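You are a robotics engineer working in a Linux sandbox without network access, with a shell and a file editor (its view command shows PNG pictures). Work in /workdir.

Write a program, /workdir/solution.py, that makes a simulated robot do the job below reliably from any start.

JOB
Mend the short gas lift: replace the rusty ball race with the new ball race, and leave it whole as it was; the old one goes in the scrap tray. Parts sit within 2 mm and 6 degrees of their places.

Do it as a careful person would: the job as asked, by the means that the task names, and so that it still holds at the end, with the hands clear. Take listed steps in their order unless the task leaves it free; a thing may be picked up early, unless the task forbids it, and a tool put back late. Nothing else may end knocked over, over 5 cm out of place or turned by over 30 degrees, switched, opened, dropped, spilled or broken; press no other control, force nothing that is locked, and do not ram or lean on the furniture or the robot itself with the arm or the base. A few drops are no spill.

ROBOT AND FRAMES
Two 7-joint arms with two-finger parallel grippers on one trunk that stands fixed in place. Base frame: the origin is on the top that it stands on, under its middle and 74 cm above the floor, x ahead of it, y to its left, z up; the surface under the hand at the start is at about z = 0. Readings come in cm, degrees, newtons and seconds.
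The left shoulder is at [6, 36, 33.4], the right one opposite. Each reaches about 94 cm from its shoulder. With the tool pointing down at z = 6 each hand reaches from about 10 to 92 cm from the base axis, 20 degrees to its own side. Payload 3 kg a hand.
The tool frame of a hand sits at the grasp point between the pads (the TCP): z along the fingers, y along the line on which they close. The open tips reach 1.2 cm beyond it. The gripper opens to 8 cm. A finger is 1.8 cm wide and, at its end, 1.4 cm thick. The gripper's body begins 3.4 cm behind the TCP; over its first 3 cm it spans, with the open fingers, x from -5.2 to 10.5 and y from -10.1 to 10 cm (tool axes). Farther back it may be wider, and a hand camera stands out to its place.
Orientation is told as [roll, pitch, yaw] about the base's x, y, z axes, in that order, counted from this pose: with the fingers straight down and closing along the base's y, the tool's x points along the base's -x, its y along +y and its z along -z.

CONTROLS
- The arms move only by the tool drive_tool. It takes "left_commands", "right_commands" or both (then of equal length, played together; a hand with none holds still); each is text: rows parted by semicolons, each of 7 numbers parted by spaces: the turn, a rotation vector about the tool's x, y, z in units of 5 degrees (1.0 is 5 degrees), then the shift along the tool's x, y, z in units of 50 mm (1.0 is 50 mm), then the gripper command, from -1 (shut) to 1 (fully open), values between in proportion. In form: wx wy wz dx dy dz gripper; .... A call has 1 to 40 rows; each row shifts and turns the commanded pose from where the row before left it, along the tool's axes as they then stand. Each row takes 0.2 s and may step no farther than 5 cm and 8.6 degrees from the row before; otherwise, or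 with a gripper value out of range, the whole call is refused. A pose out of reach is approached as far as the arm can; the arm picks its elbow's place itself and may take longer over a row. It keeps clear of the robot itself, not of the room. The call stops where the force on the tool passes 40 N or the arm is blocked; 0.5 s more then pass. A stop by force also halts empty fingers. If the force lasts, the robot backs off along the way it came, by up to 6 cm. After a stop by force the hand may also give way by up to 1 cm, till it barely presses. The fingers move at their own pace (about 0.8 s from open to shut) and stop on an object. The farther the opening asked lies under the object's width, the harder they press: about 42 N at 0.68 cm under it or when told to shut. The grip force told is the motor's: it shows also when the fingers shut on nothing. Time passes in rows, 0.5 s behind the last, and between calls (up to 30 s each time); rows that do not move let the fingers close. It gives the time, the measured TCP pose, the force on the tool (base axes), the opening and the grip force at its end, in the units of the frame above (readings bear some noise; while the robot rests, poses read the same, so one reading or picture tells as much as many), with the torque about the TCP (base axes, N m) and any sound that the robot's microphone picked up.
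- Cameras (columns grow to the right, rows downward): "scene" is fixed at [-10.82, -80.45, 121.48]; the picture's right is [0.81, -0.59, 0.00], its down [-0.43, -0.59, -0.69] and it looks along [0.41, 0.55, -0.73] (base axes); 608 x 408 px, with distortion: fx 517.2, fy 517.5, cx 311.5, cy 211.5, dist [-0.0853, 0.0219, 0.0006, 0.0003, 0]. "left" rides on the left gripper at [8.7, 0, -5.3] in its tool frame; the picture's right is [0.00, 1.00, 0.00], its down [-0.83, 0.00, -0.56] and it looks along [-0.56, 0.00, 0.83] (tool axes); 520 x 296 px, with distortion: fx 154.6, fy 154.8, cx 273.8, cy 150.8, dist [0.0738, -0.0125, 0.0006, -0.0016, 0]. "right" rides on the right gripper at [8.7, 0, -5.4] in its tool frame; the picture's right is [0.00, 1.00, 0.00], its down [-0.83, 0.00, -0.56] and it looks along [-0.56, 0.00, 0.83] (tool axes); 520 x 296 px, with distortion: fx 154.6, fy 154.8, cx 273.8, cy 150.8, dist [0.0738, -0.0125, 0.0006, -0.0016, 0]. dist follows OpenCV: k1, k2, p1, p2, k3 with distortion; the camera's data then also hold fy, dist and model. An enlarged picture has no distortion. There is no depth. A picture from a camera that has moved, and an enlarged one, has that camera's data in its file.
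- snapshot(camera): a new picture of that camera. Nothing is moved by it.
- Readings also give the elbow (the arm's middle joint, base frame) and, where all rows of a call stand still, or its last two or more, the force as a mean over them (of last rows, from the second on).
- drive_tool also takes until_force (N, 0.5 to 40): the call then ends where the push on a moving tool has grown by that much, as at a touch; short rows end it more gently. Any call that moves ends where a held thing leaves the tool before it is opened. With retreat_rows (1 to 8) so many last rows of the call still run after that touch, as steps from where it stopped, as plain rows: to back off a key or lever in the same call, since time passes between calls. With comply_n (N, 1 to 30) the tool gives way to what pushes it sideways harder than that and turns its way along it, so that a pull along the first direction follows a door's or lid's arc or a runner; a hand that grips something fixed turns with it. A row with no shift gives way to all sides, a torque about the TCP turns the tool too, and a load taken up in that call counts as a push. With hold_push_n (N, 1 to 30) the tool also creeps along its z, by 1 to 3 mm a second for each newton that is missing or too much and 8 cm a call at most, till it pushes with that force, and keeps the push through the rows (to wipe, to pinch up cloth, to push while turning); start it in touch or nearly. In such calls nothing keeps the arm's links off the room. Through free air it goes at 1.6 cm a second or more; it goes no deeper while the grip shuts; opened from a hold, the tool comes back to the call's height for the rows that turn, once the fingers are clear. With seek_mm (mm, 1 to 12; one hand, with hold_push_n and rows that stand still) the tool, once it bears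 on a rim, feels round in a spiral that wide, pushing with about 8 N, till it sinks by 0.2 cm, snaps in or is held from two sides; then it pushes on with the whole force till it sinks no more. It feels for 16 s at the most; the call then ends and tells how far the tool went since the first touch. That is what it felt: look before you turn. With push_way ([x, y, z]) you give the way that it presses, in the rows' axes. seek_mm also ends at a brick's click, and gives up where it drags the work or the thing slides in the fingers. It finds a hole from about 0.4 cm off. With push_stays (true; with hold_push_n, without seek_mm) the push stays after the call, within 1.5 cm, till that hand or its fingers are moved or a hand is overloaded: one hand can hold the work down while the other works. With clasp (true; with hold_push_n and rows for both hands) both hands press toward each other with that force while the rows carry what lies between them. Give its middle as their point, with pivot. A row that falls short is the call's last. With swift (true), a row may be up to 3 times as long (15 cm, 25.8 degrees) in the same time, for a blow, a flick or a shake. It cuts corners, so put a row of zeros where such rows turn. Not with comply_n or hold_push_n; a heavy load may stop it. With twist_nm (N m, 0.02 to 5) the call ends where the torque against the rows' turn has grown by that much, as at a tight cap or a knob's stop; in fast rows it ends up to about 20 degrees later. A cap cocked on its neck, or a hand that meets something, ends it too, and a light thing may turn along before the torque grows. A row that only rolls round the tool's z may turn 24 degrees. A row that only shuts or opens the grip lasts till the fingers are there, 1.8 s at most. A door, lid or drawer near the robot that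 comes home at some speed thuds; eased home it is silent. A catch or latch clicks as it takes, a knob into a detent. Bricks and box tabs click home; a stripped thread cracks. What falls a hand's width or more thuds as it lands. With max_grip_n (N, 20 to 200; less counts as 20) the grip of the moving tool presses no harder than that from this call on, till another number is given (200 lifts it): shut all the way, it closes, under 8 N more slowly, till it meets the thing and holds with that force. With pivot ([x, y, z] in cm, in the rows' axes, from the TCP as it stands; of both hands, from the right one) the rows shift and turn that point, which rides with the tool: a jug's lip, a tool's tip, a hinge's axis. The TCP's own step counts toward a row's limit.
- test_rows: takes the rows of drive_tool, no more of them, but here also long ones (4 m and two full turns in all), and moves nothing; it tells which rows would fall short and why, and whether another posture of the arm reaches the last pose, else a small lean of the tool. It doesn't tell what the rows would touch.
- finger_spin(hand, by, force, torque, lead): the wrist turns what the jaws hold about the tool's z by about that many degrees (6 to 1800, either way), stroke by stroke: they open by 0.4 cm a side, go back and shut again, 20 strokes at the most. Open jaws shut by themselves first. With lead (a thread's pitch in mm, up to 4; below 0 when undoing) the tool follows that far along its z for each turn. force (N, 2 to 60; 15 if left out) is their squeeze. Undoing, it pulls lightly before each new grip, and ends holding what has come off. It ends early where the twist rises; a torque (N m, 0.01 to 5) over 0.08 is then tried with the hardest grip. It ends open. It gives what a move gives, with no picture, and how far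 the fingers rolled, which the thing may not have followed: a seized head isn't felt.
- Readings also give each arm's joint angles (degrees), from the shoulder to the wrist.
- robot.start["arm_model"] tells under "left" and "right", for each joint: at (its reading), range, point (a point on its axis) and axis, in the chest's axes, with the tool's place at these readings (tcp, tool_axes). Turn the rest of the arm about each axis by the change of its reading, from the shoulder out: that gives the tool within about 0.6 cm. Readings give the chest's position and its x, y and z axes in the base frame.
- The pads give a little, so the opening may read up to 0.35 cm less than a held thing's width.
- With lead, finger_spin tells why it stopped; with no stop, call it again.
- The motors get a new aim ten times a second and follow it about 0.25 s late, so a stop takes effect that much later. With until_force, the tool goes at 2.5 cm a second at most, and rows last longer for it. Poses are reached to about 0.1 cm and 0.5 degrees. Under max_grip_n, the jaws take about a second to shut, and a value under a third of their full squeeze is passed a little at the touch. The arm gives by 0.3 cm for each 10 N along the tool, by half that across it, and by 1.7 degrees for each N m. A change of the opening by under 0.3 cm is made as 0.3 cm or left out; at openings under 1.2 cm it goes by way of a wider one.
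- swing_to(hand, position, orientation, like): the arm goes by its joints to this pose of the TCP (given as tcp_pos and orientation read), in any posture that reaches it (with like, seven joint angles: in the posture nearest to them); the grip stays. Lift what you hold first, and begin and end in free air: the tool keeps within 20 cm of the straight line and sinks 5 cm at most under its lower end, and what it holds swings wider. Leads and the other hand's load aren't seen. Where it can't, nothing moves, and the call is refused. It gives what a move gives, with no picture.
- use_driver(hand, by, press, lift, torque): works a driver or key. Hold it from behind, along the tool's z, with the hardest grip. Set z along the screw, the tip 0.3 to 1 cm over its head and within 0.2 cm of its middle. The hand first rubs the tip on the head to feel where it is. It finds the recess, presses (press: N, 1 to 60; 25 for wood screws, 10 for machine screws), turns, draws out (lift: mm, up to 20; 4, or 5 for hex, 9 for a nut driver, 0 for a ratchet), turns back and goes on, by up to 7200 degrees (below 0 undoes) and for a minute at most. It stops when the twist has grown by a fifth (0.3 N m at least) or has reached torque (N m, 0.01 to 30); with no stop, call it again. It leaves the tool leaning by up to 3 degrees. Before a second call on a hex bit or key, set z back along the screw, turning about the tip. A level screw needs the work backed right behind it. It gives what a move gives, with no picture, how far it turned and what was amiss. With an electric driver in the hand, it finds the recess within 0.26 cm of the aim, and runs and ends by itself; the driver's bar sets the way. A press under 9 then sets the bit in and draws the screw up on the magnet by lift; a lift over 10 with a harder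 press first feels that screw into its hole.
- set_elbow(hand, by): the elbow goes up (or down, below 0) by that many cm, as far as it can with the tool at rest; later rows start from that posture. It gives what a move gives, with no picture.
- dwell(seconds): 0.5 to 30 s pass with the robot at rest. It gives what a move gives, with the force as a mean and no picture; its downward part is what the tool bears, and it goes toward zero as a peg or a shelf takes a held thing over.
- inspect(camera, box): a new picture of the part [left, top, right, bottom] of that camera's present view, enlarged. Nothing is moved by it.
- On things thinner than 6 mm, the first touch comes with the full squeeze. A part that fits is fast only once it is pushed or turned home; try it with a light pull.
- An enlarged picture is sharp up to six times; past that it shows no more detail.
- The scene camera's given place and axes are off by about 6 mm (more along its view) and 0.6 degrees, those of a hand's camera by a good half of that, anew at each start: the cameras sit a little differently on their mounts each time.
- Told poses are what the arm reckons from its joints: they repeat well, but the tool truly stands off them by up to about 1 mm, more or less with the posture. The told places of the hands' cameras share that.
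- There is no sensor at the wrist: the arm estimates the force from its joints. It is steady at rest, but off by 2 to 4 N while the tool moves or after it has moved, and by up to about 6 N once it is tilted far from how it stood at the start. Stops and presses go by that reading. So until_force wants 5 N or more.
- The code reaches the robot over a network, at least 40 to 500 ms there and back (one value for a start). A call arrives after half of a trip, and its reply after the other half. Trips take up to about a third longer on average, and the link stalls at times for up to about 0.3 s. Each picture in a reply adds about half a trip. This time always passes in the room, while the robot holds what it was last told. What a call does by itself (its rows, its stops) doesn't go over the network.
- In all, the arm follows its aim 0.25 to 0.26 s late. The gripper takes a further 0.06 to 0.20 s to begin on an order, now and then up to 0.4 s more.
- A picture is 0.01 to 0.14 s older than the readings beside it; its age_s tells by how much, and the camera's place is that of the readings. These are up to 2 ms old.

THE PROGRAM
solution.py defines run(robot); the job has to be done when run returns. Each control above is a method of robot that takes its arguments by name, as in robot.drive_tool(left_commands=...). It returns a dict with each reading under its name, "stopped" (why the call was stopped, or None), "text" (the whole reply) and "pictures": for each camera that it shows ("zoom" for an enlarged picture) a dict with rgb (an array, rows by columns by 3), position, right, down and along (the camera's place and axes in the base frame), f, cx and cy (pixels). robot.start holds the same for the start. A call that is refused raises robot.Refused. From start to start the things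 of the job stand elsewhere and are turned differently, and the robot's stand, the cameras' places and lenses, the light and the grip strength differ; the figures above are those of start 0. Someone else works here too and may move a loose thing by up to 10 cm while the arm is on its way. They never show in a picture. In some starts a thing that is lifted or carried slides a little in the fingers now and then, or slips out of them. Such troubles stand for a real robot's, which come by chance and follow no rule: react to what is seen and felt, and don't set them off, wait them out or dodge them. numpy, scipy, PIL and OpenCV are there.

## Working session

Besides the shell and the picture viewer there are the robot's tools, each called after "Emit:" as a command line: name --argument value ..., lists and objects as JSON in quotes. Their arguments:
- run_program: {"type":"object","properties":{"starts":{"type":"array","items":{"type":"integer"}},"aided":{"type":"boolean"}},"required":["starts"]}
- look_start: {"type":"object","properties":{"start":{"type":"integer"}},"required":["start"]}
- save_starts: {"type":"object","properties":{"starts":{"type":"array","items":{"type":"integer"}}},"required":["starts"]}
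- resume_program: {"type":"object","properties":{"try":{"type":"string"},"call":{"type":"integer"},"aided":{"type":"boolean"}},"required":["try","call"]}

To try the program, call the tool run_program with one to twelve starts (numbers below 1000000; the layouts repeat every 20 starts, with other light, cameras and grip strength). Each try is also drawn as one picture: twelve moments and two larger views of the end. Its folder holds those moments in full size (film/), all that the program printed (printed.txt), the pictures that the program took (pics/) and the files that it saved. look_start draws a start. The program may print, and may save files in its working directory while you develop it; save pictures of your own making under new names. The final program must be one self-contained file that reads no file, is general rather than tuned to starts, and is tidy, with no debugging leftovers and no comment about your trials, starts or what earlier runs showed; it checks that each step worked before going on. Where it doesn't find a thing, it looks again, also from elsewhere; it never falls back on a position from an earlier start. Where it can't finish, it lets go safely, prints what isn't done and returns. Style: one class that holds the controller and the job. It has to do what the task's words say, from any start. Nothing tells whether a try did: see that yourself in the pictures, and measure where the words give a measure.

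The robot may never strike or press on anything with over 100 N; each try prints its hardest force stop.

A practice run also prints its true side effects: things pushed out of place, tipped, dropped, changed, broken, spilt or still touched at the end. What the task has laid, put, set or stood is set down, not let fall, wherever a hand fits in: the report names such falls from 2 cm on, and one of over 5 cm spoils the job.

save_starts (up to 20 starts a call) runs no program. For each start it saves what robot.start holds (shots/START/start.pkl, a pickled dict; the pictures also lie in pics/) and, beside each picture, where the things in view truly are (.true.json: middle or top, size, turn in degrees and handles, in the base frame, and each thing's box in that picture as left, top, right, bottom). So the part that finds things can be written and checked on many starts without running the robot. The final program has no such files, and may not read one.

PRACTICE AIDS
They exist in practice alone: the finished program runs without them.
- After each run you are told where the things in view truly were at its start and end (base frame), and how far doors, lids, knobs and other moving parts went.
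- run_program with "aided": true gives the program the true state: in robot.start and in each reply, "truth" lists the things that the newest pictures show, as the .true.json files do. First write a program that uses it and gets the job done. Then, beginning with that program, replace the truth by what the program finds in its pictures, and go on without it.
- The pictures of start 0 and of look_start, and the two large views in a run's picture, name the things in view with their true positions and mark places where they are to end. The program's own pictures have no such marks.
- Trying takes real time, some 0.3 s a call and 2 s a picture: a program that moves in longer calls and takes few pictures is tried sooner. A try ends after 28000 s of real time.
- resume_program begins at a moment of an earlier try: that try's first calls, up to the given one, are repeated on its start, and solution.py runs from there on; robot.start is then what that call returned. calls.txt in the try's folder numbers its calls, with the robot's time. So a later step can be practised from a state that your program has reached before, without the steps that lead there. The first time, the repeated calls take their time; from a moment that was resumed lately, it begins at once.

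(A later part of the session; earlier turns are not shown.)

```bash
cd /workdir && cat findcall.py resume_jam.py; python - <<'E'
import glob
for d in sorted(glob.glob('runs/051*')):
    L=[l.split() for l in open(d+'/calls.txt')]
    t=[float(l[1]) for l in L]; n=[l[3][:3] for l in L]
    print(d[9:],len(L),' '.join(f"{n[i]}{t[i]-t[i-1]:.1f}" for i in range(len(L)-19,len(L))))
E
```

```text
import sys,re
d,pat=sys.argv[1],sys.argv[2]; n=int(sys.argv[3]) if len(sys.argv)>3 else 1
t=None
for l in open('runs/'+d+'/printed.txt'):
    m=re.match(r't=([\d.]+)',l)
    if m: t=float(m.group(1))
    if re.search(pat,l):
        n-=1
        if n==0: break
for l in open('runs/'+d+'/calls.txt'):
    w=l.split()
    if len(w)>2 and w[0].isdigit() and abs(float(w[1])-t)<0.06: print(d,l.strip())

import pickle, base64
FIRST, MOUNT = pickle.loads(base64.b64decode('gASV/Q8AAAAAAAB9lCiMB3N0b3BwZWSUTowEdGV4dJRYmwIAAHRpbWU6IDAuMApsZWZ0X3RjcF9wb3M6IFs0OC41MSwgLTAuMywgNDcuOTZdCmxlZnRfb3JpZW50YXRpb246IFswLjAsIDAuMCwgMC4yXQpsZWZ0X3dyaXN0X2ZvcmNlOiBbMC4wLCAwLjAsIDAuMF0KbGVmdF9tb21lbnQ6IFswLjAsIDAuMCwgMC4wXQpsZWZ0X2dyaXBfd2lkdGg6IDguMDEKbGVmdF9ncmlwX2ZvcmNlOiAwLjEKbGVmdF9qb2ludCBhbmdsZXM6IFszNS45LCAtMC41LCA0LjYsIDk3LjMsIDAuMCwgODMuMSwgNDAuNl0KbGVmdF9lbGJvdzogWzEyLjEsIDMwLjc5LCA2NS4xXQpyaWdodF90Y3BfcG9zOiBbMzAuNDQsIC00My4xLCA0OS4yOV0KcmlnaHRfb3JpZW50YXRpb246IFswLjAsIDAuMCwgMC4wXQpyaWdodF93cmlzdF9mb3JjZTogWzAuMCwgMC4wLCAwLjBdCnJpZ2h0X21vbWVudDogWzAuMCwgMC4wLCAwLjBdCnJpZ2h0X2dyaXBfd2lkdGg6IDguMDEKcmlnaHRfZ3JpcF9mb3JjZTogMC4xCnJpZ2h0X2pvaW50IGFuZ2xlczogWy00LjAsIC01NS4wLCAtNi44LCAxMzkuNSwgLTUuNiwgOTUuNCwgLTguNV0KcmlnaHRfZWxib3c6IFstMTUuMiwgLTM1LjUxLCA1OC4yXQpjaGVzdCBwb3NpdGlvbjogWy0wLjAxLCAtMC4wMSwgMzMuNDFdCmNoZXN0IGF4ZXM6IFtbMS4wLCAwLjAwMDQsIDAuMF0sIFstMC4wMDA0LCAxLjAsIDAuMF0sIFswLjAsIDAuMCwgMS4wXV2UjAR0aW1llEcAAAAAAAAAAIwMbGVmdF90Y3BfcG9zlF2UKEdASEFHrhR64Ue/0zMzMzMzM0dAR/rhR64Ue2WMEGxlZnRfb3JpZW50YXRpb26UXZQoRwAAAAAAAAAARwAAAAAAAAAARz/JmZmZmZmaZYwQbGVmdF93cmlzdF9mb3JjZZRdlChHAAAAAAAAAABHAAAAAAAAAABHAAAAAAAAAABljAtsZWZ0X21vbWVudJRdlChHAAAAAAAAAABHAAAAAAAAAABHAAAAAAAAAABljA9sZWZ0X2dyaXBfd2lkdGiUR0AgBR64UeuFjA9sZWZ0X2dyaXBfZm9yY2WURz+5mZmZmZmajBFsZWZ0X2pvaW50IGFuZ2xlc5RdlChHQEHzMzMzMzNHv+AAAAAAAABHQBJmZmZmZmZHQFhTMzMzMzNHAAAAAAAAAABHQFTGZmZmZmZHQERMzMzMzM1ljApsZWZ0X2VsYm93lF2UKEdAKDMzMzMzM0dAPso9cKPXCkdAUEZmZmZmZmWMDXJpZ2h0X3RjcF9wb3OUXZQoR0A+cKPXCj1xR8BFjMzMzMzNR0BIpR64UeuFZYwRcmlnaHRf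b3JpZW50YXRpb26UXZQoRwAAAAAAAAAARwAAAAAAAAAARwAAAAAAAAAAZYwRcmlnaHRfd3Jpc3RfZm9yY2WUXZQoRwAAAAAAAAAARwAAAAAAAAAARwAAAAAAAAAAZYwMcmlnaHRfbW9tZW50lF2UKEcAAAAAAAAAAEcAAAAAAAAAAEcAAAAAAAAAAGWMEHJpZ2h0X2dyaXBfd2lkdGiUR0AgBR64UeuFjBByaWdodF9ncmlwX2ZvcmNllEc/uZmZmZmZmowScmlnaHRfam9pbnQgYW5nbGVzlF2UKEfAEAAAAAAAAEfAS4AAAAAAAEfAGzMzMzMzM0dAYXAAAAAAAEfAFmZmZmZmZkdAV9mZmZmZmkfAIQAAAAAAAGWMC3JpZ2h0X2VsYm93lF2UKEfALmZmZmZmZkfAQcFHrhR64UdATRmZmZmZmmWMDmNoZXN0IHBvc2l0aW9ulF2UKEe/hHrhR64Ue0e/hHrhR64Ue0dAQLR64UeuFGWMCmNoZXN0IGF4ZXOUXZQoXZQoRz/wAAAAAAAARz86NuLrHEMtRwAAAAAAAAAAZV2UKEe/Ojbi6xxDLUc/8AAAAAAAAEcAAAAAAAAAAGVdlChHAAAAAAAAAABHAAAAAAAAAABHP/AAAAAAAABlZYwIcGljdHVyZXOUfZSMBGxlZnSUfZQojAhwb3NpdGlvbpSMFm51bXB5Ll9jb3JlLm11bHRpYXJyYXmUjAxfcmVjb25zdHJ1Y3SUk5SMBW51bXB5lIwHbmRhcnJheZSTlEsAhZRDAWKUh5RSlChLAUsDhZRoMIwFZHR5cGWUk5SMAmY4lImIh5RSlChLA4wBPJROTk5K/////0r/////SwB0lGKJQxiF61G4HuVDQI/C9Shcj9K/CtejcD2qSkCUdJRijAVyaWdodJRoL2gySwCFlGg0h5RSlChLAUsDhZRoPIlDGCL99nXgnHG/AAAAAAAA8D8tQxzr4jYav5R0lGKMBGRvd26UaC9oMksAhZRoNIeUUpQoSwFLA4WUaDyJQximm8QgsHLqP3npJjEIrGw/TRWMSuoE4j+UdJRijAVhbG9uZ5RoL2gySwCFlGg0h5RSlChLAUsDhZRoPIlDGE0VjErqBOI/SFD8GHPXYj+mm8QgsHLqv5R0lGKMAWaUR0BjUzMzMzMzjAJjeJRHQHEczMzMzM2MAmN5lEdAYtmZmZmZmowCZnmUR0BjWZmZmZmajARkaXN0lGgvaDJLAIWUaDSHlFKUKEsBSwWFlGg8iUMoat5xio7ksj+amZmZmZmJv2EyVTAqqUM/LUMc6+I2Wr8AAAAAAAAAAJR0lGKMBW1vZGVslIwGcmFkaWFslIwFYWdlX3OURz+UeuFHrhR7dXOMCWFybV9tb2RlbJR9lCiMBGxlZnSUfZQojAJhdJRdlChHQEH3Cj1wo9dHv91wo9cKPXFHQBI9cKPXCj1HQFhVwo9cKPZHP5R64UeuFHtHQFTHCj1wo9dHQERR64UeuFJljAVyYW5nZZRdlChdlChHwGSAAAAAAABHQGSAAAAAAABlXZQoR8BYwAAAAAAAR0BYwAAAAAAAZV2UKEfAZIAAAAAAAEdAZIAAAAAAAGVdlChHQBgAAAAAAABHQGXAAAAAAABlXZQoR8BkgAAAAAAAR0BkgAAAAAAAZV2UKEfAQIAAAAAAAEdAZmAAAAAAAGVdlChHwGogAAAAAABHQF3AAAAAAABlZYwFcG9pbnSUXZQoXZQoR0AYAAAAAAAAR0BCAAAAAAAARwAAAAAAAAAAZV2UKEdAGAAAAAAAAEdAQgAAAAAAAEcAAAAAAAAAAGVdlChHQBco9cKPXClHQEITMzMzMzNHQD+ZmZmZmZplXZQoR0AoI9cKPXCkR0A+yj1wo9cKR0A/q4UeuFHsZV2UKEdAROeuFHrhSEdAFY9cKPXCj0dAQaFHrhR64WVdlChHQETnrhR64UhHQBWPXCj1wo9HQEGhR64UeuFlXZQoR0BIQUeuFHrhR7/UeuFHrhR7R0A4j1wo9cKPZWWMBGF4aXOUXZQoXZQoRwAAAAAAAAAARwAAAAAAAAAAR7/wAAAAAAAAZV2UKEc/4scQyylenkc/6enhsImgJ0cAAAAAAAAAAGVdlChHP3qfvnbItDlHv3NATqSowVVHv/AAAAAAAABlXZQoRz/kxxDLKV6eRz/oVgQYk3S8Rz9DqSowVTJhZV2UKEe/6CnHeaa1C0c/5KCQLeANG0c/vqs2eg+Ql2VdlChHP+THEMspXp5HP+hW1c+qzZ9HPzOpKjBVMmFlXZQoR78zqSowVTJhR78qNuLrHEMtRz/wAAAAAAAAZWWMBnNsaWRlc5RdlCiJiYmJiYmJZYwDdGNwlF2UKEdASEFHrhR64Ue/1HrhR64U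e0dALR64UeuFH2WMCXRvb2xfYXhlc5RdlChdlChHv/AAAAAAAABHv2YeT3Zf2K5HvzOpKjBVMmFlXZQoR79mHk92X9iuRz/wAAAAAAAARz8qNuLrHEMtZV2UKEc/M6kqMFUyYUc/Kjbi6xxDLUe/8AAAAAAAAGVldYwFcmlnaHSUfZQoaGhdlChHwBAeuFHrhR9HwEuD1wo9cKRHwBtR64UeuFJHQGFvCj1wo9dHwBaZmZmZmZpHQFfXCj1wo9dHwCD1wo9cKPZlaGpdlChdlChHwGSAAAAAAABHQGSAAAAAAABlXZQoR8BYwAAAAAAAR0BYwAAAAAAAZV2UKEfAZIAAAAAAAEdAZIAAAAAAAGVdlChHQBgAAAAAAABHQGXAAAAAAABlXZQoR8BkgAAAAAAAR0BkgAAAAAAAZV2UKEfAQIAAAAAAAEdAZmAAAAAAAGVdlChHwGogAAAAAABHQF3AAAAAAABlZWhzXZQoXZQoR0AYAAAAAAAAR8BCAAAAAAAARwAAAAAAAAAAZV2UKEdAGAAAAAAAAEfAQgAAAAAAAEcAAAAAAAAAAGVdlChHwDPUeuFHrhRHwEEXCj1wo9dHQDIcKPXCj1xlXZQoR8AucKPXCj1xR8BBvrhR64UfR0A41HrhR64UZV2UKEdANbhR64UeuEfAROj1wo9cKUdAQko9cKPXCmVdlChHQDW4UeuFHrhHwETo9cKPXClHQEJKPXCj1wplXZQoR0A+a4UeuFHsR8BFj1wo9cKPR0A54UeuFHrhZWVofF2UKF2UKEcAAAAAAAAAAEcAAAAAAAAAAEc/8AAAAAAAAGVdlChHP7H4oJAt4A1HP+/rhR64UexHAAAAAAAAAABlXZQoR7/qKPXCj1wpRz+tcKPXCj1xRz/iVtXPqs2fZV2UKEc/waAnUlRgqkc/74raufVZtEc/uPXCj1wo9mVdlChHP++De0ojOcFHv8LKV6eGwidHP7fb9If8uSRlXZQoRz/C4UeuFHrhRz/vprULDye7R79AYk3S8an8ZV2UKEe/M6kqMFUyYUe/QGJN0vGp/Ee/8AAAAAAAAGVlaIVdlCiJiYmJiYmJZWiHXZQoR0A+a4UeuFHsR8BFj1wo9cKPR0Avwo9cKPXDZWiJXZQoXZQoR7/wAAAAAAAARz8aNuLrHEMtRz8zqSowVTJhZV2UKEc/Gjbi6xxDLUc/8AAAAAAAAEe/QGJN0vGp/GVdlChHvzOpKjBVMmFHv0BiTdLxqfxHv/AAAAAAAABlZXV1dWgvaDJLAIWUaDSHlFKUKEsBSwNLA4aUaDmMAmY4lImIh5RSlChLA2g9Tk5OSv////9K/////0sAdJRiiUNIWaDkeRQA8D+4VCF6XJ1MP7Mhq+bj+2G/sSEIgE52Tr/0uCVvsP/vPy2fM86ngHW/8qQKCcvEYj/rKuYXJ5Z1P1KMaSqR/+8/lHSUYmgvaDJLAIWUaDSHlFKUKEsBSwOFlGi1iUMYHCTGmdiisz9QFGqtu/a3v5MVgoraXLk/lHSUYoaUhpQu'))
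FIRST['pictures']['left']['rgb'] = np.zeros((296, 520, 3))
class Proxy:
    def __init__(self, robot): self.robot, self.start = robot, FIRST
    def __getattr__(self, name): return getattr(self.robot, name)
def run(robot):
    j = Debug(Proxy(robot)); j.readings.update(robot.start); j.aim = j.tool_pose()[0]; j.aim_axes = DOWNWARD
    j.mount_turn, j.mount_shift = MOUNT; j.rod_tip = np.array([32.11, -21.95, 22.33]); j.rod_sightings = [j.rod_tip]
    j.opening, j.held, j.scrapped = 0, END_WASHER, True
    j.places[TRAY] = SimpleNamespace(centre=np.array([22.7, 0.8, 1.8]), axis=np.array([0.357, -0.934, 0]))
    j.expect(OLD_RACE, np.array([22.6, 0.8, 1.5])); j.expect(CAP, np.array([30.4, -4.5, 0.9])); j.expect(END_WASHER, np.array([31.9, 1.5, 0.9]))
    print('wedged', j.readings['left_wrist_force'][2] > 8)
    if not j.thread(): print('parked', j.park())
    j.build(); j.secure_cap(); j.scrap(); j.withdraw(); print('finished')
    print('\n' * 2600)
start3000 284 dri1.2 dri1.1 dri1.2 dri2.2 swi2.0 ins0.1 dri1.6 dri2.2 dri1.8 dri1.8 dri1.7 dri1.4 dri1.0 dri0.8 ins0.1 swi2.4 ins0.1 ins0.3 dri3.1
start3101 283 dri1.4 dri1.4 dri2.4 swi2.2 ins0.2 dri1.8 dri2.1 dri1.6 dri2.0 dri2.0 dri1.7 dri1.6 dri1.2 dri0.9 ins0.3 swi2.6 ins0.3 ins0.6 dri3.3
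start3202 453 dri1.3 dri1.2 dri1.3 dri2.4 swi2.2 ins0.2 dri1.7 dri2.3 dri1.8 dri1.9 dri1.5 dri1.4 dri1.1 dri0.9 ins0.1 swi2.3 ins0.2 ins0.9 dri3.1
start3303 290 dri1.2 dri1.5 dri1.5 dri1.2 dri0.8 ins0.1 dri1.6 dri2.2 dri1.8 dri1.8 dri1.4 dri1.5 dri1.0 dri0.8 ins0.1 swi2.3 ins0.1 ins0.3 dri3.1
start3404 284 dri1.0 dri1.1 dri2.2 swi2.0 ins0.1 dri1.6 dri2.2 dri1.8 dri1.8 dri1.4 dri1.4 dri1.0 dri0.7 ins0.1 swi2.3 ins0.1 swi1.0 ins0.1 dri3.0
start3505 284 dri1.7 dri1.2 dri1.1 dri1.2 dri2.1 swi1.9 ins0.0 dri1.5 dri2.1 dri1.8 dri1.3 dri1.4 dri0.9 dri0.8 ins0.0 swi2.2 ins0.0 ins0.7 dri3.0
start3606 284 dri1.4 dri2.3 swi2.1 ins0.2 dri1.7 dri2.3 dri2.0 dri1.9 dri1.9 dri1.5 dri1.5 dri1.1 dri1.0 ins0.1 swi2.4 ins0.2 swi1.1 ins0.3 dri3.1
start3707 288 dri1.9 dri1.2 dri1.1 dri1.3 dri2.3 swi2.0 ins0.2 dri1.7 dri2.2 dri1.9 dri1.5 dri1.5 dri1.2 dri0.9 ins0.2 swi2.3 ins0.3 ins0.4 dri3.1
start3808 293 dri1.1 dri1.2 dri2.2 swi1.7 ins0.1 dri1.5 dri2.1 dri1.8 dri1.8 dri1.5 dri1.4 dri1.0 dri0.8 ins0.0 swi2.3 ins0.1 swi1.0 ins0.1 dri2.9
start3909 310 dri1.2 dri1.2 dri1.3 dri2.2 swi2.0 ins0.1 dri1.6 dri2.3 dri1.9 dri1.8 dri1.4 dri1.4 dri1.1 dri0.8 ins0.1 swi2.3 ins0.2 ins0.3 dri3.0
```

```bash
cd /workdir && cat > solution.py <<'E'
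def run(robot):
    print(robot.start["stopped"])
    print(robot.start["text"])
E
```

```text
(no output)
```

Emit:
resume_program --try "051_start3000" --call 276

```text
start 3000: the program ran to its end; ended at 404 s after 0 calls; force stops 1, the hardest at 40 N; side effects: none; picture: runs/052_start3000/film.png
truly, at the start (base frame, cm): new ball race middle [24.0, -9.0, 2.0], turned -90.0 degrees; outer tube middle [32.0, -22.0, 15.5], turned -90.0 degrees; nylon washer middle [32.0, -22.0, 20.6], turned -90.0 degrees; end washer middle [32.0, -22.0, 21.0], turned -90.0 degrees; retaining cap middle [32.0, -22.0, 22.0], turned -90.0 degrees; lift scrap top [35.0, 0.0, 1.3], turned -90.0 degrees
truly, at the end (base frame, cm): new ball race middle [32.0, -22.0, 19.6], turned -90.0 degrees; outer tube middle [32.1, -22.0, 15.5], turned -90.0 degrees; nylon washer middle [32.0, -22.0, 20.6], turned -127.0 degrees; end washer middle [32.0, -22.0, 21.0], turned -90.0 degrees; retaining cap middle [32.0, -22.0, 22.0], turned -90.0 degrees; rusty ball race middle [35.4, 0.1, 1.6], turned -91.0 degrees; lift scrap top [35.0, 0.1, 1.3], turned -90.0 degrees; clamped gas spring middle [32.0, -22.0, 11.6], turned -90.0 degrees; gas lift kit board middle [32.0, -22.0, 1.3], turned -90.0 degrees; scrap tray middle [35.0, 0.1, 2.2], turned -90.0 degrees; gas lift leaflet middle [60.6, -16.2, 13.3], turned -87.0 degrees
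None
time: 403.8
left_tcp_pos: [32.13, -21.96, 22.58]
left_orientation: [-0.3, 0.0, 0.1]
left_wrist_force: [0.2, 0.5, 0.6]
left_mean force: [0.07, 0.51, 0.76]
left_moment: [0.0, 0.13, -0.09]
left_grip_width: 3.61
left_grip_force: 0.1
left_joint angles: [63.0, 21.2, 3.0, 106.1, -1.2, 52.5, 66.6]
left_elbow: [14.29, 18.81, 59.9]
right_tcp_pos: [24.1, -83.94, 47.96]
right_orientation: [0.1, 0.0, -59.9]
right_wrist_force: [-0.9, -0.6, 1.0]
right_mean force: [-0.89, -0.56, 1.13]
right_moment: [0.03, -0.03, -0.05]
right_grip_width: 8.02
right_grip_force: 0.1
right_joint angles: [-36.0, -10.4, -30.3, 106.9, -5.2, 82.2, -5.3]
right_elbow: [4.6, -40.1, 65.8]
left joints allow a turn about the tool's z of: [310.0, -60.0]
chest position: [-0.0, 0.01, 33.4]
chest axes: [[1.0, 0.0, 0.0], [0.0, 1.0, 0.0], [0.0, 0.0, 1.0]]
stops so far: 1, the hardest at 40 N
```

Emit:
resume_program --try "051_start3000" --call 275

```text
start 3000: the program ran to its end; ended at 402 s after 0 calls; force stops 1, the hardest at 40 N; side effects: lift keeper is still touched; picture: runs/053_start3000/film.png
truly, at the start (base frame, cm): new ball race middle [24.0, -9.0, 2.0], turned -90.0 degrees; outer tube middle [32.0, -22.0, 15.5], turned -90.0 degrees; nylon washer middle [32.0, -22.0, 20.6], turned -90.0 degrees; end washer middle [32.0, -22.0, 21.0], turned -90.0 degrees; retaining cap middle [32.0, -22.0, 22.0], turned -90.0 degrees; lift scrap top [35.0, 0.0, 1.3], turned -90.0 degrees
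truly, at the end (base frame, cm): new ball race middle [32.0, -22.0, 19.6], turned -90.0 degrees; outer tube middle [32.1, -22.0, 15.5], turned -90.0 degrees; nylon washer middle [32.0, -22.0, 20.6], turned -127.0 degrees; end washer middle [32.0, -22.0, 21.0], turned -90.0 degrees; retaining cap middle [32.0, -22.0, 22.0], turned -90.0 degrees; rusty ball race middle [35.4, 0.1, 1.6], turned -91.0 degrees; lift scrap top [35.0, 0.1, 1.3], turned -90.0 degrees; clamped gas spring middle [32.0, -22.0, 11.6], turned -90.0 degrees; gas lift kit board middle [32.0, -22.0, 1.3], turned -90.0 degrees; scrap tray middle [35.0, 0.1, 2.2], turned -90.0 degrees; gas lift leaflet middle [60.6, -16.2, 13.3], turned -87.0 degrees
None
time: 402.1
left_tcp_pos: [32.13, -21.97, 22.59]
left_orientation: [-0.3, 0.0, 0.1]
left_wrist_force: [-3.6, 8.8, 20.3]
left_mean force: [-3.03, 7.92, 19.02]
left_moment: [0.11, 0.19, -0.07]
left_grip_width: 2.32
left_grip_force: 35.3
left_joint angles: [63.0, 21.2, 3.0, 106.0, -1.2, 52.5, 66.6]
left_elbow: [14.29, 18.81, 59.9]
right_tcp_pos: [24.09, -83.94, 47.98]
right_orientation: [0.1, 0.0, -59.9]
right_wrist_force: [-1.0, -0.7, 1.2]
right_mean force: [-0.97, -0.62, 1.11]
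right_moment: [0.04, -0.04, -0.04]
right_grip_width: 8.02
right_grip_force: 0.1
right_joint angles: [-36.0, -10.4, -30.3, 106.9, -5.2, 82.2, -5.3]
right_elbow: [4.6, -40.1, 65.8]
left joints allow a turn about the tool's z of: [310.0, -60.0]
chest position: [-0.01, 0.02, 33.4]
chest axes: [[1.0, 0.0, 0.0002], [0.0, 1.0, -0.0002], [-0.0002, 0.0002, 1.0]]
heard: snap
stops so far: 1, the hardest at 40 N
```

Emit:
resume_program --try "051_start3000" --call 273

```text
start 3000: the program ran to its end; ended at 399 s after 0 calls; force stops 1, the hardest at 40 N; side effects: lift keeper is still touched; picture: runs/054_start3000/film.png
truly, at the start (base frame, cm): new ball race middle [24.0, -9.0, 2.0], turned -90.0 degrees; outer tube middle [32.0, -22.0, 15.5], turned -90.0 degrees; nylon washer middle [32.0, -22.0, 20.6], turned -90.0 degrees; end washer middle [32.0, -22.0, 21.0], turned -90.0 degrees; retaining cap middle [32.0, -22.0, 22.0], turned -90.0 degrees; lift scrap top [35.0, 0.0, 1.3], turned -90.0 degrees
truly, at the end (base frame, cm): new ball race middle [32.0, -22.0, 19.6], turned -90.0 degrees; outer tube middle [32.1, -22.0, 15.5], turned -90.0 degrees; nylon washer middle [32.0, -22.0, 20.6], turned -127.0 degrees; end washer middle [32.0, -22.0, 21.0], turned -90.0 degrees; retaining cap middle [32.0, -22.0, 22.1], turned -90.0 degrees; rusty ball race middle [35.4, 0.1, 1.6], turned -91.0 degrees; lift scrap top [35.0, 0.1, 1.3], turned -90.0 degrees; clamped gas spring middle [32.0, -22.0, 11.6], turned -90.0 degrees; gas lift kit board middle [32.0, -22.0, 1.3], turned -90.0 degrees; scrap tray middle [35.0, 0.1, 2.2], turned -90.0 degrees; gas lift leaflet middle [60.6, -16.2, 13.3], turned -87.0 degrees
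stopped in row 8 (left hand): the force on the tool changed by as much as was asked; the commanded pose now lies on the row's line, as far along as the tool got
time: 398.5
left_tcp_pos: [32.1, -21.98, 22.71]
left_orientation: [-0.1, 0.1, 0.0]
left_wrist_force: [-0.1, 1.4, 2.4]
left_moment: [-0.07, 0.12, -0.11]
left_grip_width: 2.32
left_grip_force: 35.5
left_joint angles: [63.1, 21.2, 2.9, 105.8, -1.2, 53.0, 66.5]
left_elbow: [14.32, 18.79, 59.91]
right_tcp_pos: [24.09, -83.95, 47.98]
right_orientation: [0.1, 0.0, -59.9]
right_wrist_force: [-1.0, -0.7, 1.0]
right_moment: [0.03, -0.05, -0.03]
right_grip_width: 8.02
right_grip_force: 0.1
right_joint angles: [-36.0, -10.4, -30.3, 106.9, -5.2, 82.2, -5.3]
right_elbow: [4.62, -40.09, 65.81]
left joints allow a turn about the tool's z of: [310.0, -60.0]
chest position: [-0.0, 0.01, 33.4]
chest axes: [[1.0, 0.0, 0.0], [0.0, 1.0, 0.0], [0.0, 0.0, 1.0]]
stops so far: 1, the hardest at 40 N
stopped in row 8 (left hand): the force on the tool changed by as much as was asked; the commanded pose now lies on the row's line, as far along as the tool got
```

Emit:
resume_program --try "051_start3000" --call 24

```text
start 3000: the program ran to its end; ended at 26 s after 0 calls; force stops 0; side effects: lift keeper is still touched; picture: runs/055_start3000/film.png
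truly, at the start (base frame, cm): new ball race middle [24.0, -9.0, 2.0], turned -90.0 degrees; outer tube middle [32.0, -22.0, 15.5], turned -90.0 degrees; nylon washer middle [32.0, -22.0, 20.6], turned -90.0 degrees; end washer middle [32.0, -22.0, 21.0], turned -90.0 degrees; retaining cap middle [32.0, -22.0, 22.0], turned -90.0 degrees; lift scrap top [35.0, 0.0, 1.3], turned -90.0 degrees
truly, at the end (base frame, cm): new ball race middle [24.0, -9.0, 2.0], turned -90.0 degrees; outer tube middle [32.0, -22.0, 15.5], turned -90.0 degrees; nylon washer middle [32.0, -22.0, 20.6], turned -90.0 degrees; end washer middle [32.0, -22.0, 21.0], turned -90.0 degrees; retaining cap middle [32.0, -21.9, 26.0], turned -90.0 degrees; lift scrap top [35.0, 0.0, 1.3], turned -90.0 degrees; clamped gas spring middle [32.0, -22.0, 11.6], turned -90.0 degrees; gas lift kit board middle [32.0, -22.0, 1.3], turned -90.0 degrees; scrap tray middle [35.0, 0.0, 2.2], turned -90.0 degrees; gas lift leaflet middle [60.6, -16.2, 13.3], turned -87.0 degrees
None
time: 26.2
left_tcp_pos: [32.11, -21.9, 26.62]
left_orientation: [0.1, 0.0, 0.1]
left_wrist_force: [-0.6, -0.4, -0.9]
left_moment: [0.0, 0.0, -0.1]
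left_grip_width: 2.32
left_grip_force: 34.6
left_joint angles: [63.7, 18.5, 2.2, 103.7, -0.9, 57.9, 66.4]
left_elbow: [13.59, 19.88, 60.82]
right_tcp_pos: [24.12, -83.97, 47.99]
right_orientation: [0.1, 0.0, -59.9]
right_wrist_force: [-0.8, -0.3, 0.9]
right_moment: [0.04, 0.03, 0.15]
right_grip_width: 8.02
right_grip_force: 0.1
right_joint angles: [-36.0, -10.4, -30.3, 106.9, -5.2, 82.2, -5.3]
right_elbow: [4.61, -40.1, 65.81]
left joints allow a turn about the tool's z of: [300.0, -50.0]
chest position: [-0.0, 0.01, 33.4]
chest axes: [[1.0, 0.0, 0.0], [0.0, 1.0, 0.0], [0.0, 0.0, 1.0]]
```

```bash
cd /workdir && python - <<'E'
import glob,numpy as np,difflib
def load(d):
    L=[l.split() for l in open(d+'/calls.txt')]
    t=[0]+[float(l[1]) for l in L]; return [l[3][:3] for l in L], np.diff(t)
a,ta=load('runs/051_start3000')
for o in ('3404','3505','3606','3101'):
    b,tb=load('runs/051_start'+o)
    sm=difflib.SequenceMatcher(None,a,b,autojunk=False)
    print(o,[(op,i1+1,i2,a[i1:i2],b[j1:j2]) for op,i1,i2,j1,j2 in sm.get_opcodes() if op!='equal'])
    print([(i+k+1,round(ta[i+k],1),round(tb[j+k],1)) for i,j,n in sm.get_matching_blocks() for k in range(n) if abs(ta[i+k]-tb[j+k])>0.55])
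E
```

```text
3404 [('delete', 135, 135, ['swi'], []), ('insert', 283, 282, [], ['swi'])]
[(1, np.float64(2.2), np.float64(2.8)), (94, np.float64(2.9), np.float64(2.3)), (100, np.float64(1.8), np.float64(1.1)), (143, np.float64(1.5), np.float64(0.9))]
3505 [('delete', 135, 135, ['swi'], []), ('insert', 214, 213, [], ['dri', 'swi', 'dri']), ('delete', 231, 231, ['swi'], []), ('delete', 279, 279, ['dri'], [])]
[(1, np.float64(2.2), np.float64(1.6)), (54, np.float64(2.2), np.float64(1.4)), (65, np.float64(2.5), np.float64(1.8)), (73, np.float64(2.3), np.float64(1.3)), (96, np.float64(1.5), np.float64(2.2)), (100, np.float64(1.8), np.float64(1.0)), (171, np.float64(1.2), np.float64(3.5)), (200, np.float64(2.9), np.float64(1.9)), (202, np.float64(2.5), np.float64(1.5)), (209, np.float64(2.6), np.float64(1.5)), (213, np.float64(6.9), np.float64(1.1)), (223, np.float64(2.3), np.float64(1.4)), (225, np.float64(1.7), np.float64(4.1)), (233, np.float64(2.8), np.float64(1.8)), (247, np.float64(2.2), np.float64(1.3))]
3606 [('delete', 135, 135, ['swi'], []), ('delete', 231, 231, ['swi'], []), ('insert', 280, 279, [], ['dri']), ('insert', 283, 282, [], ['swi'])]
[(18, np.float64(1.8), np.float64(2.4)), (60, np.float64(1.0), np.float64(1.7))]
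3101 [('delete', 135, 135, ['swi'], []), ('delete', 231, 231, ['swi'], []), ('insert', 280, 279, [], ['dri'])]
[(1, np.float64(2.2), np.float64(2.8)), (2, np.float64(1.6), np.float64(2.2)), (60, np.float64(1.0), np.float64(1.9)), (189, np.float64(1.1), np.float64(2.0)), (200, np.float64(2.9), np.float64(2.3)), (202, np.float64(2.5), np.float64(1.9)), (278, np.float64(1.0), np.float64(1.6))]
```

Emit:
resume_program --try "051_start3000" --call 102

```text
start 3000: the program ran to its end; ended at 143 s after 0 calls; force stops 0; side effects: lift washer2 is still touched; picture: runs/056_start3000/film.png
truly, at the start (base frame, cm): new ball race middle [24.0, -9.0, 2.0], turned -90.0 degrees; outer tube middle [32.0, -22.0, 15.5], turned -90.0 degrees; nylon washer middle [32.0, -22.0, 20.6], turned -90.0 degrees; end washer middle [32.0, -22.0, 21.0], turned -90.0 degrees; retaining cap middle [32.0, -22.0, 22.0], turned -90.0 degrees; lift scrap top [35.0, 0.0, 1.3], turned -90.0 degrees
truly, at the end (base frame, cm): rubber bumper middle [32.0, -22.0, 18.5], turned -91.0 degrees; thrust washer middle [32.0, -22.0, 19.3], turned -91.0 degrees; new ball race middle [24.0, -9.0, 2.0], turned -90.0 degrees; thrust washer middle [31.9, -22.0, 25.5], turned -87.0 degrees; outer tube middle [41.0, 17.0, 5.0], turned -90.0 degrees; nylon washer middle [25.9, 5.5, 1.1], turned -90.0 degrees; end washer middle [22.5, 1.4, 1.1], turned -90.0 degrees; retaining cap middle [25.5, -2.1, 1.7], turned -90.0 degrees; rusty ball race middle [32.0, -22.0, 19.7], turned -91.0 degrees; lift scrap top [35.0, 0.0, 1.3], turned -90.0 degrees; clamped gas spring middle [32.0, -22.0, 11.6], turned -90.0 degrees; gas lift kit board middle [32.0, -22.0, 1.3], turned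 -90.0 degrees; scrap tray middle [35.0, 0.0, 2.2], turned -90.0 degrees; gas lift leaflet middle [60.6, -16.2, 13.3], turned -87.0 degrees
None
time: 143.4
left_tcp_pos: [32.07, -21.92, 26.54]
left_orientation: [0.2, -0.1, 0.0]
left_wrist_force: [0.3, 0.7, 0.6]
left_moment: [-0.11, -0.04, -0.13]
left_grip_width: 2.36
left_grip_force: 34.6
left_joint angles: [63.5, 18.5, 2.6, 103.7, -1.1, 57.9, 66.5]
left_elbow: [13.59, 19.88, 60.72]
right_tcp_pos: [24.12, -83.97, 47.99]
right_orientation: [0.1, 0.0, -59.9]
right_wrist_force: [-1.0, -0.8, 0.2]
right_moment: [0.06, -0.08, 0.07]
right_grip_width: 8.02
right_grip_force: 0.1
right_joint angles: [-36.0, -10.4, -30.3, 106.9, -5.2, 82.2, -5.3]
right_elbow: [4.61, -40.1, 65.81]
left joints allow a turn about the tool's z of: [300.0, -50.0]
chest position: [-0.0, 0.01, 33.4]
chest axes: [[1.0, 0.0, 0.0], [0.0, 1.0, 0.0], [0.0, 0.0, 1.0]]
```

Emit:
resume_program --try "051_start3000" --call 199

```text
start 3000: the program ran to its end; ended at 283 s after 0 calls; force stops 1, the hardest at 40 N; side effects: lift tube is still touched; picture: runs/057_start3000/film.png
truly, at the start (base frame, cm): new ball race middle [24.0, -9.0, 2.0], turned -90.0 degrees; outer tube middle [32.0, -22.0, 15.5], turned -90.0 degrees; nylon washer middle [32.0, -22.0, 20.6], turned -90.0 degrees; end washer middle [32.0, -22.0, 21.0], turned -90.0 degrees; retaining cap middle [32.0, -22.0, 22.0], turned -90.0 degrees; lift scrap top [35.0, 0.0, 1.3], turned -90.0 degrees
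truly, at the end (base frame, cm): rubber bumper middle [32.0, -22.0, 18.5], turned -91.0 degrees; thrust washer middle [32.0, -22.0, 19.2], turned -91.0 degrees; new ball race middle [32.0, -22.0, 19.6], turned -90.0 degrees; thrust washer middle [32.0, -22.0, 20.0], turned -87.0 degrees; outer tube middle [40.9, 17.0, 30.3], turned -90.0 degrees; nylon washer middle [25.9, 5.5, 1.1], turned -90.0 degrees; end washer middle [22.5, 1.4, 1.1], turned -90.0 degrees; retaining cap middle [25.5, -2.1, 1.7], turned -90.0 degrees; rusty ball race middle [35.4, 0.1, 1.6], turned -91.0 degrees; lift scrap top [35.0, 0.1, 1.3], turned -90.0 degrees; scrap tray middle [35.0, 0.1, 2.2], turned -90.0 degrees
None
time: 282.6
left_tcp_pos: [40.98, 17.08, 34.28]
left_orientation: [0.0, 0.0, 0.2]
left_wrist_force: [-0.7, 1.3, -1.6]
left_moment: [-0.11, 0.06, -0.09]
left_grip_width: 4.79
left_grip_force: 34.6
left_joint angles: [28.7, -26.9, -0.3, 144.3, -0.2, 62.6, 28.7]
left_elbow: [-0.11, 39.38, 65.32]
right_tcp_pos: [24.12, -83.97, 47.99]
right_orientation: [0.1, 0.0, -59.9]
right_wrist_force: [-0.8, -0.9, 0.3]
right_moment: [0.14, -0.07, 0.02]
right_grip_width: 8.02
right_grip_force: 0.1
right_joint angles: [-36.0, -10.4, -30.3, 106.9, -5.2, 82.2, -5.3]
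right_elbow: [4.61, -40.1, 65.81]
left joints allow a turn about the tool's z of: [290.0, -130.0]
chest position: [-0.0, 0.01, 33.4]
chest axes: [[1.0, 0.0, 0.0], [0.0, 1.0, 0.0], [0.0, 0.0, 1.0]]
stops so far: 1, the hardest at 40 N
```

Emit:
resume_program --try "051_start3000" --call 150

```text
start 3000: the program ran to its end; ended at 212 s after 0 calls; force stops 1, the hardest at 40 N; side effects: none; picture: runs/058_start3000/film.png
truly, at the start (base frame, cm): new ball race middle [24.0, -9.0, 2.0], turned -90.0 degrees; outer tube middle [32.0, -22.0, 15.5], turned -90.0 degrees; nylon washer middle [32.0, -22.0, 20.6], turned -90.0 degrees; end washer middle [32.0, -22.0, 21.0], turned -90.0 degrees; retaining cap middle [32.0, -22.0, 22.0], turned -90.0 degrees; lift scrap top [35.0, 0.0, 1.3], turned -90.0 degrees
truly, at the end (base frame, cm): rubber bumper middle [32.0, -22.0, 18.5], turned -91.0 degrees; thrust washer middle [32.0, -21.9, 19.3], turned -91.0 degrees; new ball race middle [24.0, -9.0, 2.0], turned -90.0 degrees; thrust washer middle [27.9, -6.6, 1.1], turned -87.0 degrees; outer tube middle [41.0, 17.0, 5.0], turned -90.0 degrees; nylon washer middle [25.9, 5.5, 1.1], turned -90.0 degrees; end washer middle [22.5, 1.4, 1.1], turned -90.0 degrees; retaining cap middle [25.5, -2.1, 1.7], turned -90.0 degrees; rusty ball race middle [35.4, 0.1, 1.6], turned -91.0 degrees; lift scrap top [35.0, 0.1, 1.3], turned -90.0 degrees; scrap tray middle [35.0, 0.1, 2.2], turned -90.0 degrees; clamped gas spring middle [32.0, -22.0, 11.6], turned -90.0 degrees; gas lift kit board middle [32.0, -22.0, 1.3], turned -90.0 degrees; gas lift leaflet middle [60.6, -16.2, 13.3], turned -87.0 degrees
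None
time: 212.0
left_tcp_pos: [24.1, -8.99, 2.82]
left_orientation: [0.0, -0.1, 0.0]
left_wrist_force: [0.2, 0.8, 0.8]
left_moment: [-0.18, 0.07, -0.03]
left_grip_width: 3.76
left_grip_force: 0.1
left_joint angles: [66.4, 26.0, 1.3, 138.1, -2.3, 15.9, 69.8]
left_elbow: [14.29, 16.38, 58.22]
right_tcp_pos: [24.12, -83.97, 47.99]
right_orientation: [0.1, 0.0, -59.9]
right_wrist_force: [-1.0, -1.3, -0.1]
right_moment: [0.12, -0.1, 0.03]
right_grip_width: 8.02
right_grip_force: 0.1
right_joint angles: [-36.0, -10.4, -30.3, 106.9, -5.2, 82.2, -5.3]
right_elbow: [4.61, -40.1, 65.81]
left joints allow a turn about the tool's z of: [320.0, -90.0]
chest position: [-0.0, 0.01, 33.4]
chest axes: [[1.0, 0.0, 0.0], [0.0, 1.0, 0.0], [0.0, 0.0, 1.0]]
stops so far: 1, the hardest at 40 N
```

Emit:
resume_program --try "051_start3000" --call 184

```text
start 3000: the program ran to its end; ended at 262 s after 0 calls; force stops 0; side effects: none; picture: runs/059_start3000/film.png
truly, at the start (base frame, cm): new ball race middle [24.0, -9.0, 2.0], turned -90.0 degrees; outer tube middle [32.0, -22.0, 15.5], turned -90.0 degrees; nylon washer middle [32.0, -22.0, 20.6], turned -90.0 degrees; end washer middle [32.0, -22.0, 21.0], turned -90.0 degrees; retaining cap middle [32.0, -22.0, 22.0], turned -90.0 degrees; lift scrap top [35.0, 0.0, 1.3], turned -90.0 degrees
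truly, at the end (base frame, cm): rubber bumper middle [32.0, -22.0, 18.5], turned -91.0 degrees; new ball race middle [32.0, -22.0, 19.6], turned -90.0 degrees; thrust washer middle [32.0, -22.0, 20.0], turned -87.0 degrees; outer tube middle [41.0, 17.0, 5.0], turned -90.0 degrees; nylon washer middle [25.9, 5.5, 1.1], turned -90.0 degrees; end washer middle [22.5, 1.4, 1.1], turned -90.0 degrees; retaining cap middle [25.5, -2.1, 1.7], turned -90.0 degrees; rusty ball race middle [35.4, 0.1, 1.6], turned -91.0 degrees; lift scrap top [35.0, 0.1, 1.3], turned -90.0 degrees; clamped gas spring middle [32.0, -22.0, 11.6], turned -90.0 degrees; gas lift kit board middle [32.0, -22.0, 1.3], turned -90.0 degrees; scrap tray middle [35.0, 0.1, 2.2], turned -90.0 degrees; gas lift leaflet middle [60.6, -16.2, 13.3], turned -87.0 degrees
None
time: 261.7
left_tcp_pos: [32.07, -21.92, 26.43]
left_orientation: [0.1, -0.1, 0.0]
left_wrist_force: [-0.2, 0.8, 0.8]
left_mean force: [-0.19, 0.75, 0.86]
left_moment: [-0.1, 0.0, -0.11]
left_grip_width: 3.65
left_grip_force: 0.1
left_joint angles: [63.5, 18.6, 2.5, 103.8, -1.0, 57.6, 66.5]
left_elbow: [13.62, 19.79, 60.71]
right_tcp_pos: [24.09, -83.95, 47.98]
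right_orientation: [0.1, 0.0, -59.9]
right_wrist_force: [-1.1, -1.0, -0.3]
right_mean force: [-1.01, -1.03, -0.23]
right_moment: [0.1, -0.09, 0.02]
right_grip_width: 8.02
right_grip_force: 0.1
right_joint angles: [-36.0, -10.4, -30.3, 106.9, -5.2, 82.2, -5.3]
right_elbow: [4.59, -40.11, 65.79]
left joints allow a turn about the tool's z of: [300.0, -50.0]
chest position: [-0.0, 0.01, 33.4]
chest axes: [[1.0, 0.0, 0.0], [0.0, 1.0, 0.0], [0.0, 0.0, 1.0]]
stops so far: 1, the hardest at 40 N
```

Emit:
resume_program --try "051_start3000" --call 126

```text
start 3000: the program ran to its end; ended at 174 s after 0 calls; force stops 0; side effects: lift race worn is still touched; picture: runs/060_start3000/film.png
truly, at the start (base frame, cm): new ball race middle [24.0, -9.0, 2.0], turned -90.0 degrees; outer tube middle [32.0, -22.0, 15.5], turned -90.0 degrees; nylon washer middle [32.0, -22.0, 20.6], turned -90.0 degrees; end washer middle [32.0, -22.0, 21.0], turned -90.0 degrees; retaining cap middle [32.0, -22.0, 22.0], turned -90.0 degrees; lift scrap top [35.0, 0.0, 1.3], turned -90.0 degrees
truly, at the end (base frame, cm): rubber bumper middle [32.0, -22.0, 18.5], turned -91.0 degrees; thrust washer middle [32.0, -21.9, 19.3], turned -91.0 degrees; new ball race middle [24.0, -9.0, 2.0], turned -90.0 degrees; thrust washer middle [27.9, -6.6, 1.1], turned -87.0 degrees; outer tube middle [41.0, 17.0, 5.0], turned -90.0 degrees; nylon washer middle [25.9, 5.5, 1.1], turned -90.0 degrees; end washer middle [22.5, 1.4, 1.1], turned -90.0 degrees; retaining cap middle [25.5, -2.1, 1.7], turned -90.0 degrees; rusty ball race middle [35.2, 0.0, 25.6], turned -91.0 degrees; lift scrap top [35.0, 0.0, 1.3], turned -90.0 degrees; scrap tray middle [35.0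, 0.0, 2.2], turned -90.0 degrees; clamped gas spring middle [32.0, -22.0, 11.6], turned -90.0 degrees; gas lift kit board middle [32.0, -22.0, 1.3], turned -90.0 degrees; gas lift leaflet middle [60.6, -16.2, 13.3], turned -87.0 degrees
None
time: 173.8
left_tcp_pos: [35.29, 0.05, 26.51]
left_orientation: [0.0, -0.1, 0.0]
left_wrist_force: [-0.3, 0.6, 0.7]
left_moment: [-0.16, -0.05, -0.06]
left_grip_width: 2.39
left_grip_force: 34.6
left_joint angles: [52.7, -9.3, -1.8, 139.9, -0.5, 49.4, 51.2]
left_elbow: [7.99, 33.78, 65.92]
right_tcp_pos: [24.12, -83.97, 47.99]
right_orientation: [0.1, 0.0, -59.9]
right_wrist_force: [-0.8, -1.1, 0.2]
right_moment: [0.11, -0.04, 0.06]
right_grip_width: 8.02
right_grip_force: 0.1
right_joint angles: [-36.0, -10.4, -30.3, 106.9, -5.2, 82.2, -5.3]
right_elbow: [4.61, -40.1, 65.81]
chest position: [-0.0, 0.01, 33.4]
chest axes: [[1.0, 0.0, 0.0], [0.0, 1.0, 0.0], [0.0, 0.0, 1.0]]
```

Emit:
resume_program --try "051_start3000" --call 134

```text
start 3000: the program ran to its end; ended at 191 s after 0 calls; force stops 1, the hardest at 40 N; side effects: none; picture: runs/061_start3000/film.png
truly, at the start (base frame, cm): new ball race middle [24.0, -9.0, 2.0], turned -90.0 degrees; outer tube middle [32.0, -22.0, 15.5], turned -90.0 degrees; nylon washer middle [32.0, -22.0, 20.6], turned -90.0 degrees; end washer middle [32.0, -22.0, 21.0], turned -90.0 degrees; retaining cap middle [32.0, -22.0, 22.0], turned -90.0 degrees; lift scrap top [35.0, 0.0, 1.3], turned -90.0 degrees
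truly, at the end (base frame, cm): rubber bumper middle [32.0, -22.0, 18.5], turned -91.0 degrees; thrust washer middle [32.0, -21.9, 19.3], turned -91.0 degrees; new ball race middle [24.0, -9.0, 2.0], turned -90.0 degrees; thrust washer middle [27.9, -6.6, 1.1], turned -87.0 degrees; outer tube middle [41.0, 17.0, 5.0], turned -90.0 degrees; nylon washer middle [25.9, 5.5, 1.1], turned -90.0 degrees; end washer middle [22.5, 1.4, 1.1], turned -90.0 degrees; retaining cap middle [25.5, -2.1, 1.7], turned -90.0 degrees; rusty ball race middle [35.4, 0.1, 1.6], turned -91.0 degrees; lift scrap top [35.0, 0.1, 1.3], turned -90.0 degrees; scrap tray middle [35.0, 0.1, 2.2], turned -90.0 degrees; clamped gas spring middle [32.0, -22.0, 11.6], turned -90.0 degrees; gas lift kit board middle [32.0, -22.0, 1.3], turned -90.0 degrees; gas lift leaflet middle [60.6, -16.2, 13.3], turned -87.0 degrees
None
time: 190.6
left_tcp_pos: [35.48, 0.05, 26.43]
left_orientation: [0.1, -0.1, 0.0]
left_wrist_force: [0.0, 0.2, 0.4]
left_moment: [-0.13, 0.05, -0.12]
left_grip_width: 3.5
left_grip_force: 0.1
left_joint angles: [49.8, -9.0, 0.9, 139.7, 0.1, 49.3, 50.7]
left_elbow: [7.99, 33.48, 65.92]
right_tcp_pos: [24.12, -83.97, 47.99]
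right_orientation: [0.1, 0.0, -59.9]
right_wrist_force: [-1.0, -0.9, 0.0]
right_moment: [0.09, -0.06, 0.03]
right_grip_width: 8.02
right_grip_force: 0.1
right_joint angles: [-36.0, -10.4, -30.3, 106.9, -5.2, 82.2, -5.3]
right_elbow: [4.61, -40.1, 65.81]
left joints allow a turn about the tool's z of: [260.0, -70.0]
chest position: [-0.0, 0.01, 33.4]
chest axes: [[1.0, 0.0, 0.0], [0.0, 1.0, 0.0], [0.0, 0.0, 1.0]]
stops so far: 1, the hardest at 40 N
```

Emit:
resume_program --try "051_start3000" --call 129

```text
start 3000: the program ran to its end; ended at 182 s after 0 calls; force stops 0; side effects: lift race worn is still touched; picture: runs/062_start3000/film.png
truly, at the start (base frame, cm): new ball race middle [24.0, -9.0, 2.0], turned -90.0 degrees; outer tube middle [32.0, -22.0, 15.5], turned -90.0 degrees; nylon washer middle [32.0, -22.0, 20.6], turned -90.0 degrees; end washer middle [32.0, -22.0, 21.0], turned -90.0 degrees; retaining cap middle [32.0, -22.0, 22.0], turned -90.0 degrees; lift scrap top [35.0, 0.0, 1.3], turned -90.0 degrees
truly, at the end (base frame, cm): rubber bumper middle [32.0, -22.0, 18.5], turned -91.0 degrees; thrust washer middle [32.0, -21.9, 19.3], turned -91.0 degrees; new ball race middle [24.0, -9.0, 2.0], turned -90.0 degrees; thrust washer middle [27.9, -6.6, 1.1], turned -87.0 degrees; outer tube middle [41.0, 17.0, 5.0], turned -90.0 degrees; nylon washer middle [25.9, 5.5, 1.1], turned -90.0 degrees; end washer middle [22.5, 1.4, 1.1], turned -90.0 degrees; retaining cap middle [25.5, -2.1, 1.7], turned -90.0 degrees; rusty ball race middle [35.4, 0.0, 3.2], turned -91.0 degrees; lift scrap top [35.0, 0.0, 1.3], turned -90.0 degrees; scrap tray middle [35.0, 0.0, 2.2], turned -90.0 degrees; clamped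 gas spring middle [32.0, -22.0, 11.6], turned -90.0 degrees; gas lift kit board middle [32.0, -22.0, 1.3], turned -90.0 degrees; gas lift leaflet middle [60.6, -16.2, 13.3], turned -87.0 degrees
None
time: 182.1
left_tcp_pos: [35.48, 0.04, 4.11]
left_orientation: [0.0, -0.1, 0.0]
left_wrist_force: [0.6, -0.4, 0.4]
left_moment: [0.01, 0.09, 0.05]
left_grip_width: 2.39
left_grip_force: 34.6
left_joint angles: [51.0, 22.0, -0.3, 142.5, 0.2, 15.4, 50.5]
left_elbow: [18.29, 20.88, 59.62]
right_tcp_pos: [24.12, -83.97, 47.99]
right_orientation: [0.1, 0.0, -59.9]
right_wrist_force: [-1.1, -1.2, 0.1]
right_moment: [0.12, -0.07, 0.06]
right_grip_width: 8.02
right_grip_force: 0.1
right_joint angles: [-36.0, -10.4, -30.3, 106.9, -5.2, 82.2, -5.3]
right_elbow: [4.61, -40.1, 65.81]
left joints allow a turn about the tool's z of: [310.0, -110.0]
chest position: [-0.0, 0.01, 33.4]
chest axes: [[1.0, 0.0, 0.0], [0.0, 1.0, 0.0], [0.0, 0.0, 1.0]]
```

Emit:
resume_program --try "051_start3000" --call 130

```text
start 3000: the program ran to its end; ended at 185 s after 0 calls; force stops 1, the hardest at 40 N; side effects: lift race worn is still touched; picture: runs/063_start3000/film.png
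truly, at the start (base frame, cm): new ball race middle [24.0, -9.0, 2.0], turned -90.0 degrees; outer tube middle [32.0, -22.0, 15.5], turned -90.0 degrees; nylon washer middle [32.0, -22.0, 20.6], turned -90.0 degrees; end washer middle [32.0, -22.0, 21.0], turned -90.0 degrees; retaining cap middle [32.0, -22.0, 22.0], turned -90.0 degrees; lift scrap top [35.0, 0.0, 1.3], turned -90.0 degrees
truly, at the end (base frame, cm): rubber bumper middle [32.0, -22.0, 18.5], turned -91.0 degrees; thrust washer middle [32.0, -21.9, 19.3], turned -91.0 degrees; new ball race middle [24.0, -9.0, 2.0], turned -90.0 degrees; thrust washer middle [27.9, -6.6, 1.1], turned -87.0 degrees; outer tube middle [41.0, 17.0, 5.0], turned -90.0 degrees; nylon washer middle [25.9, 5.5, 1.1], turned -90.0 degrees; end washer middle [22.5, 1.4, 1.1], turned -90.0 degrees; retaining cap middle [25.5, -2.1, 1.7], turned -90.0 degrees; rusty ball race middle [35.4, 0.0, 1.6], turned -91.0 degrees; lift scrap top [35.0, 0.0, 1.3], turned -90.0 degrees; scrap tray middle [35.0, 0.0, 2.1], turned -90.0 degrees; clamped gas spring middle [32.0, -22.0, 11.6], turned -90.0 degrees; gas lift kit board middle [32.0, -22.0, 1.3], turned -90.0 degrees; gas lift leaflet middle [60.6, -16.2, 13.3], turned -87.0 degrees
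stopped in row 11 (left hand): the force on the tool passed its limit at 40 N (the readings are from after the stop); the commanded pose is now the measured one
time: 185.0
left_tcp_pos: [35.49, 0.02, 2.52]
left_orientation: [0.0, -0.1, 0.0]
left_wrist_force: [-0.4, -0.3, 1.4]
left_moment: [0.06, -0.09, -0.07]
left_grip_width: 2.39
left_grip_force: 34.6
left_joint angles: [51.0, 24.8, -0.2, 141.8, 0.3, 13.4, 50.5]
left_elbow: [19.09, 19.88, 58.62]
right_tcp_pos: [24.12, -83.97, 47.99]
right_orientation: [0.1, 0.0, -59.9]
right_wrist_force: [-1.0, -1.3, 0.1]
right_moment: [0.12, -0.05, 0.06]
right_grip_width: 8.02
right_grip_force: 0.1
right_joint angles: [-36.0, -10.4, -30.3, 106.9, -5.2, 82.2, -5.3]
right_elbow: [4.61, -40.1, 65.81]
left joints allow a turn about the tool's z of: [310.0, -110.0]
chest position: [-0.0, 0.01, 33.4]
chest axes: [[1.0, 0.0, 0.0], [0.0, 1.0, 0.0], [0.0, 0.0, 1.0]]
stops so far: 1, the hardest at 40 N
stopped in row 11 (left hand): the force on the tool passed its limit at 40 N (the readings are from after the stop); the commanded pose is now the measured one
```

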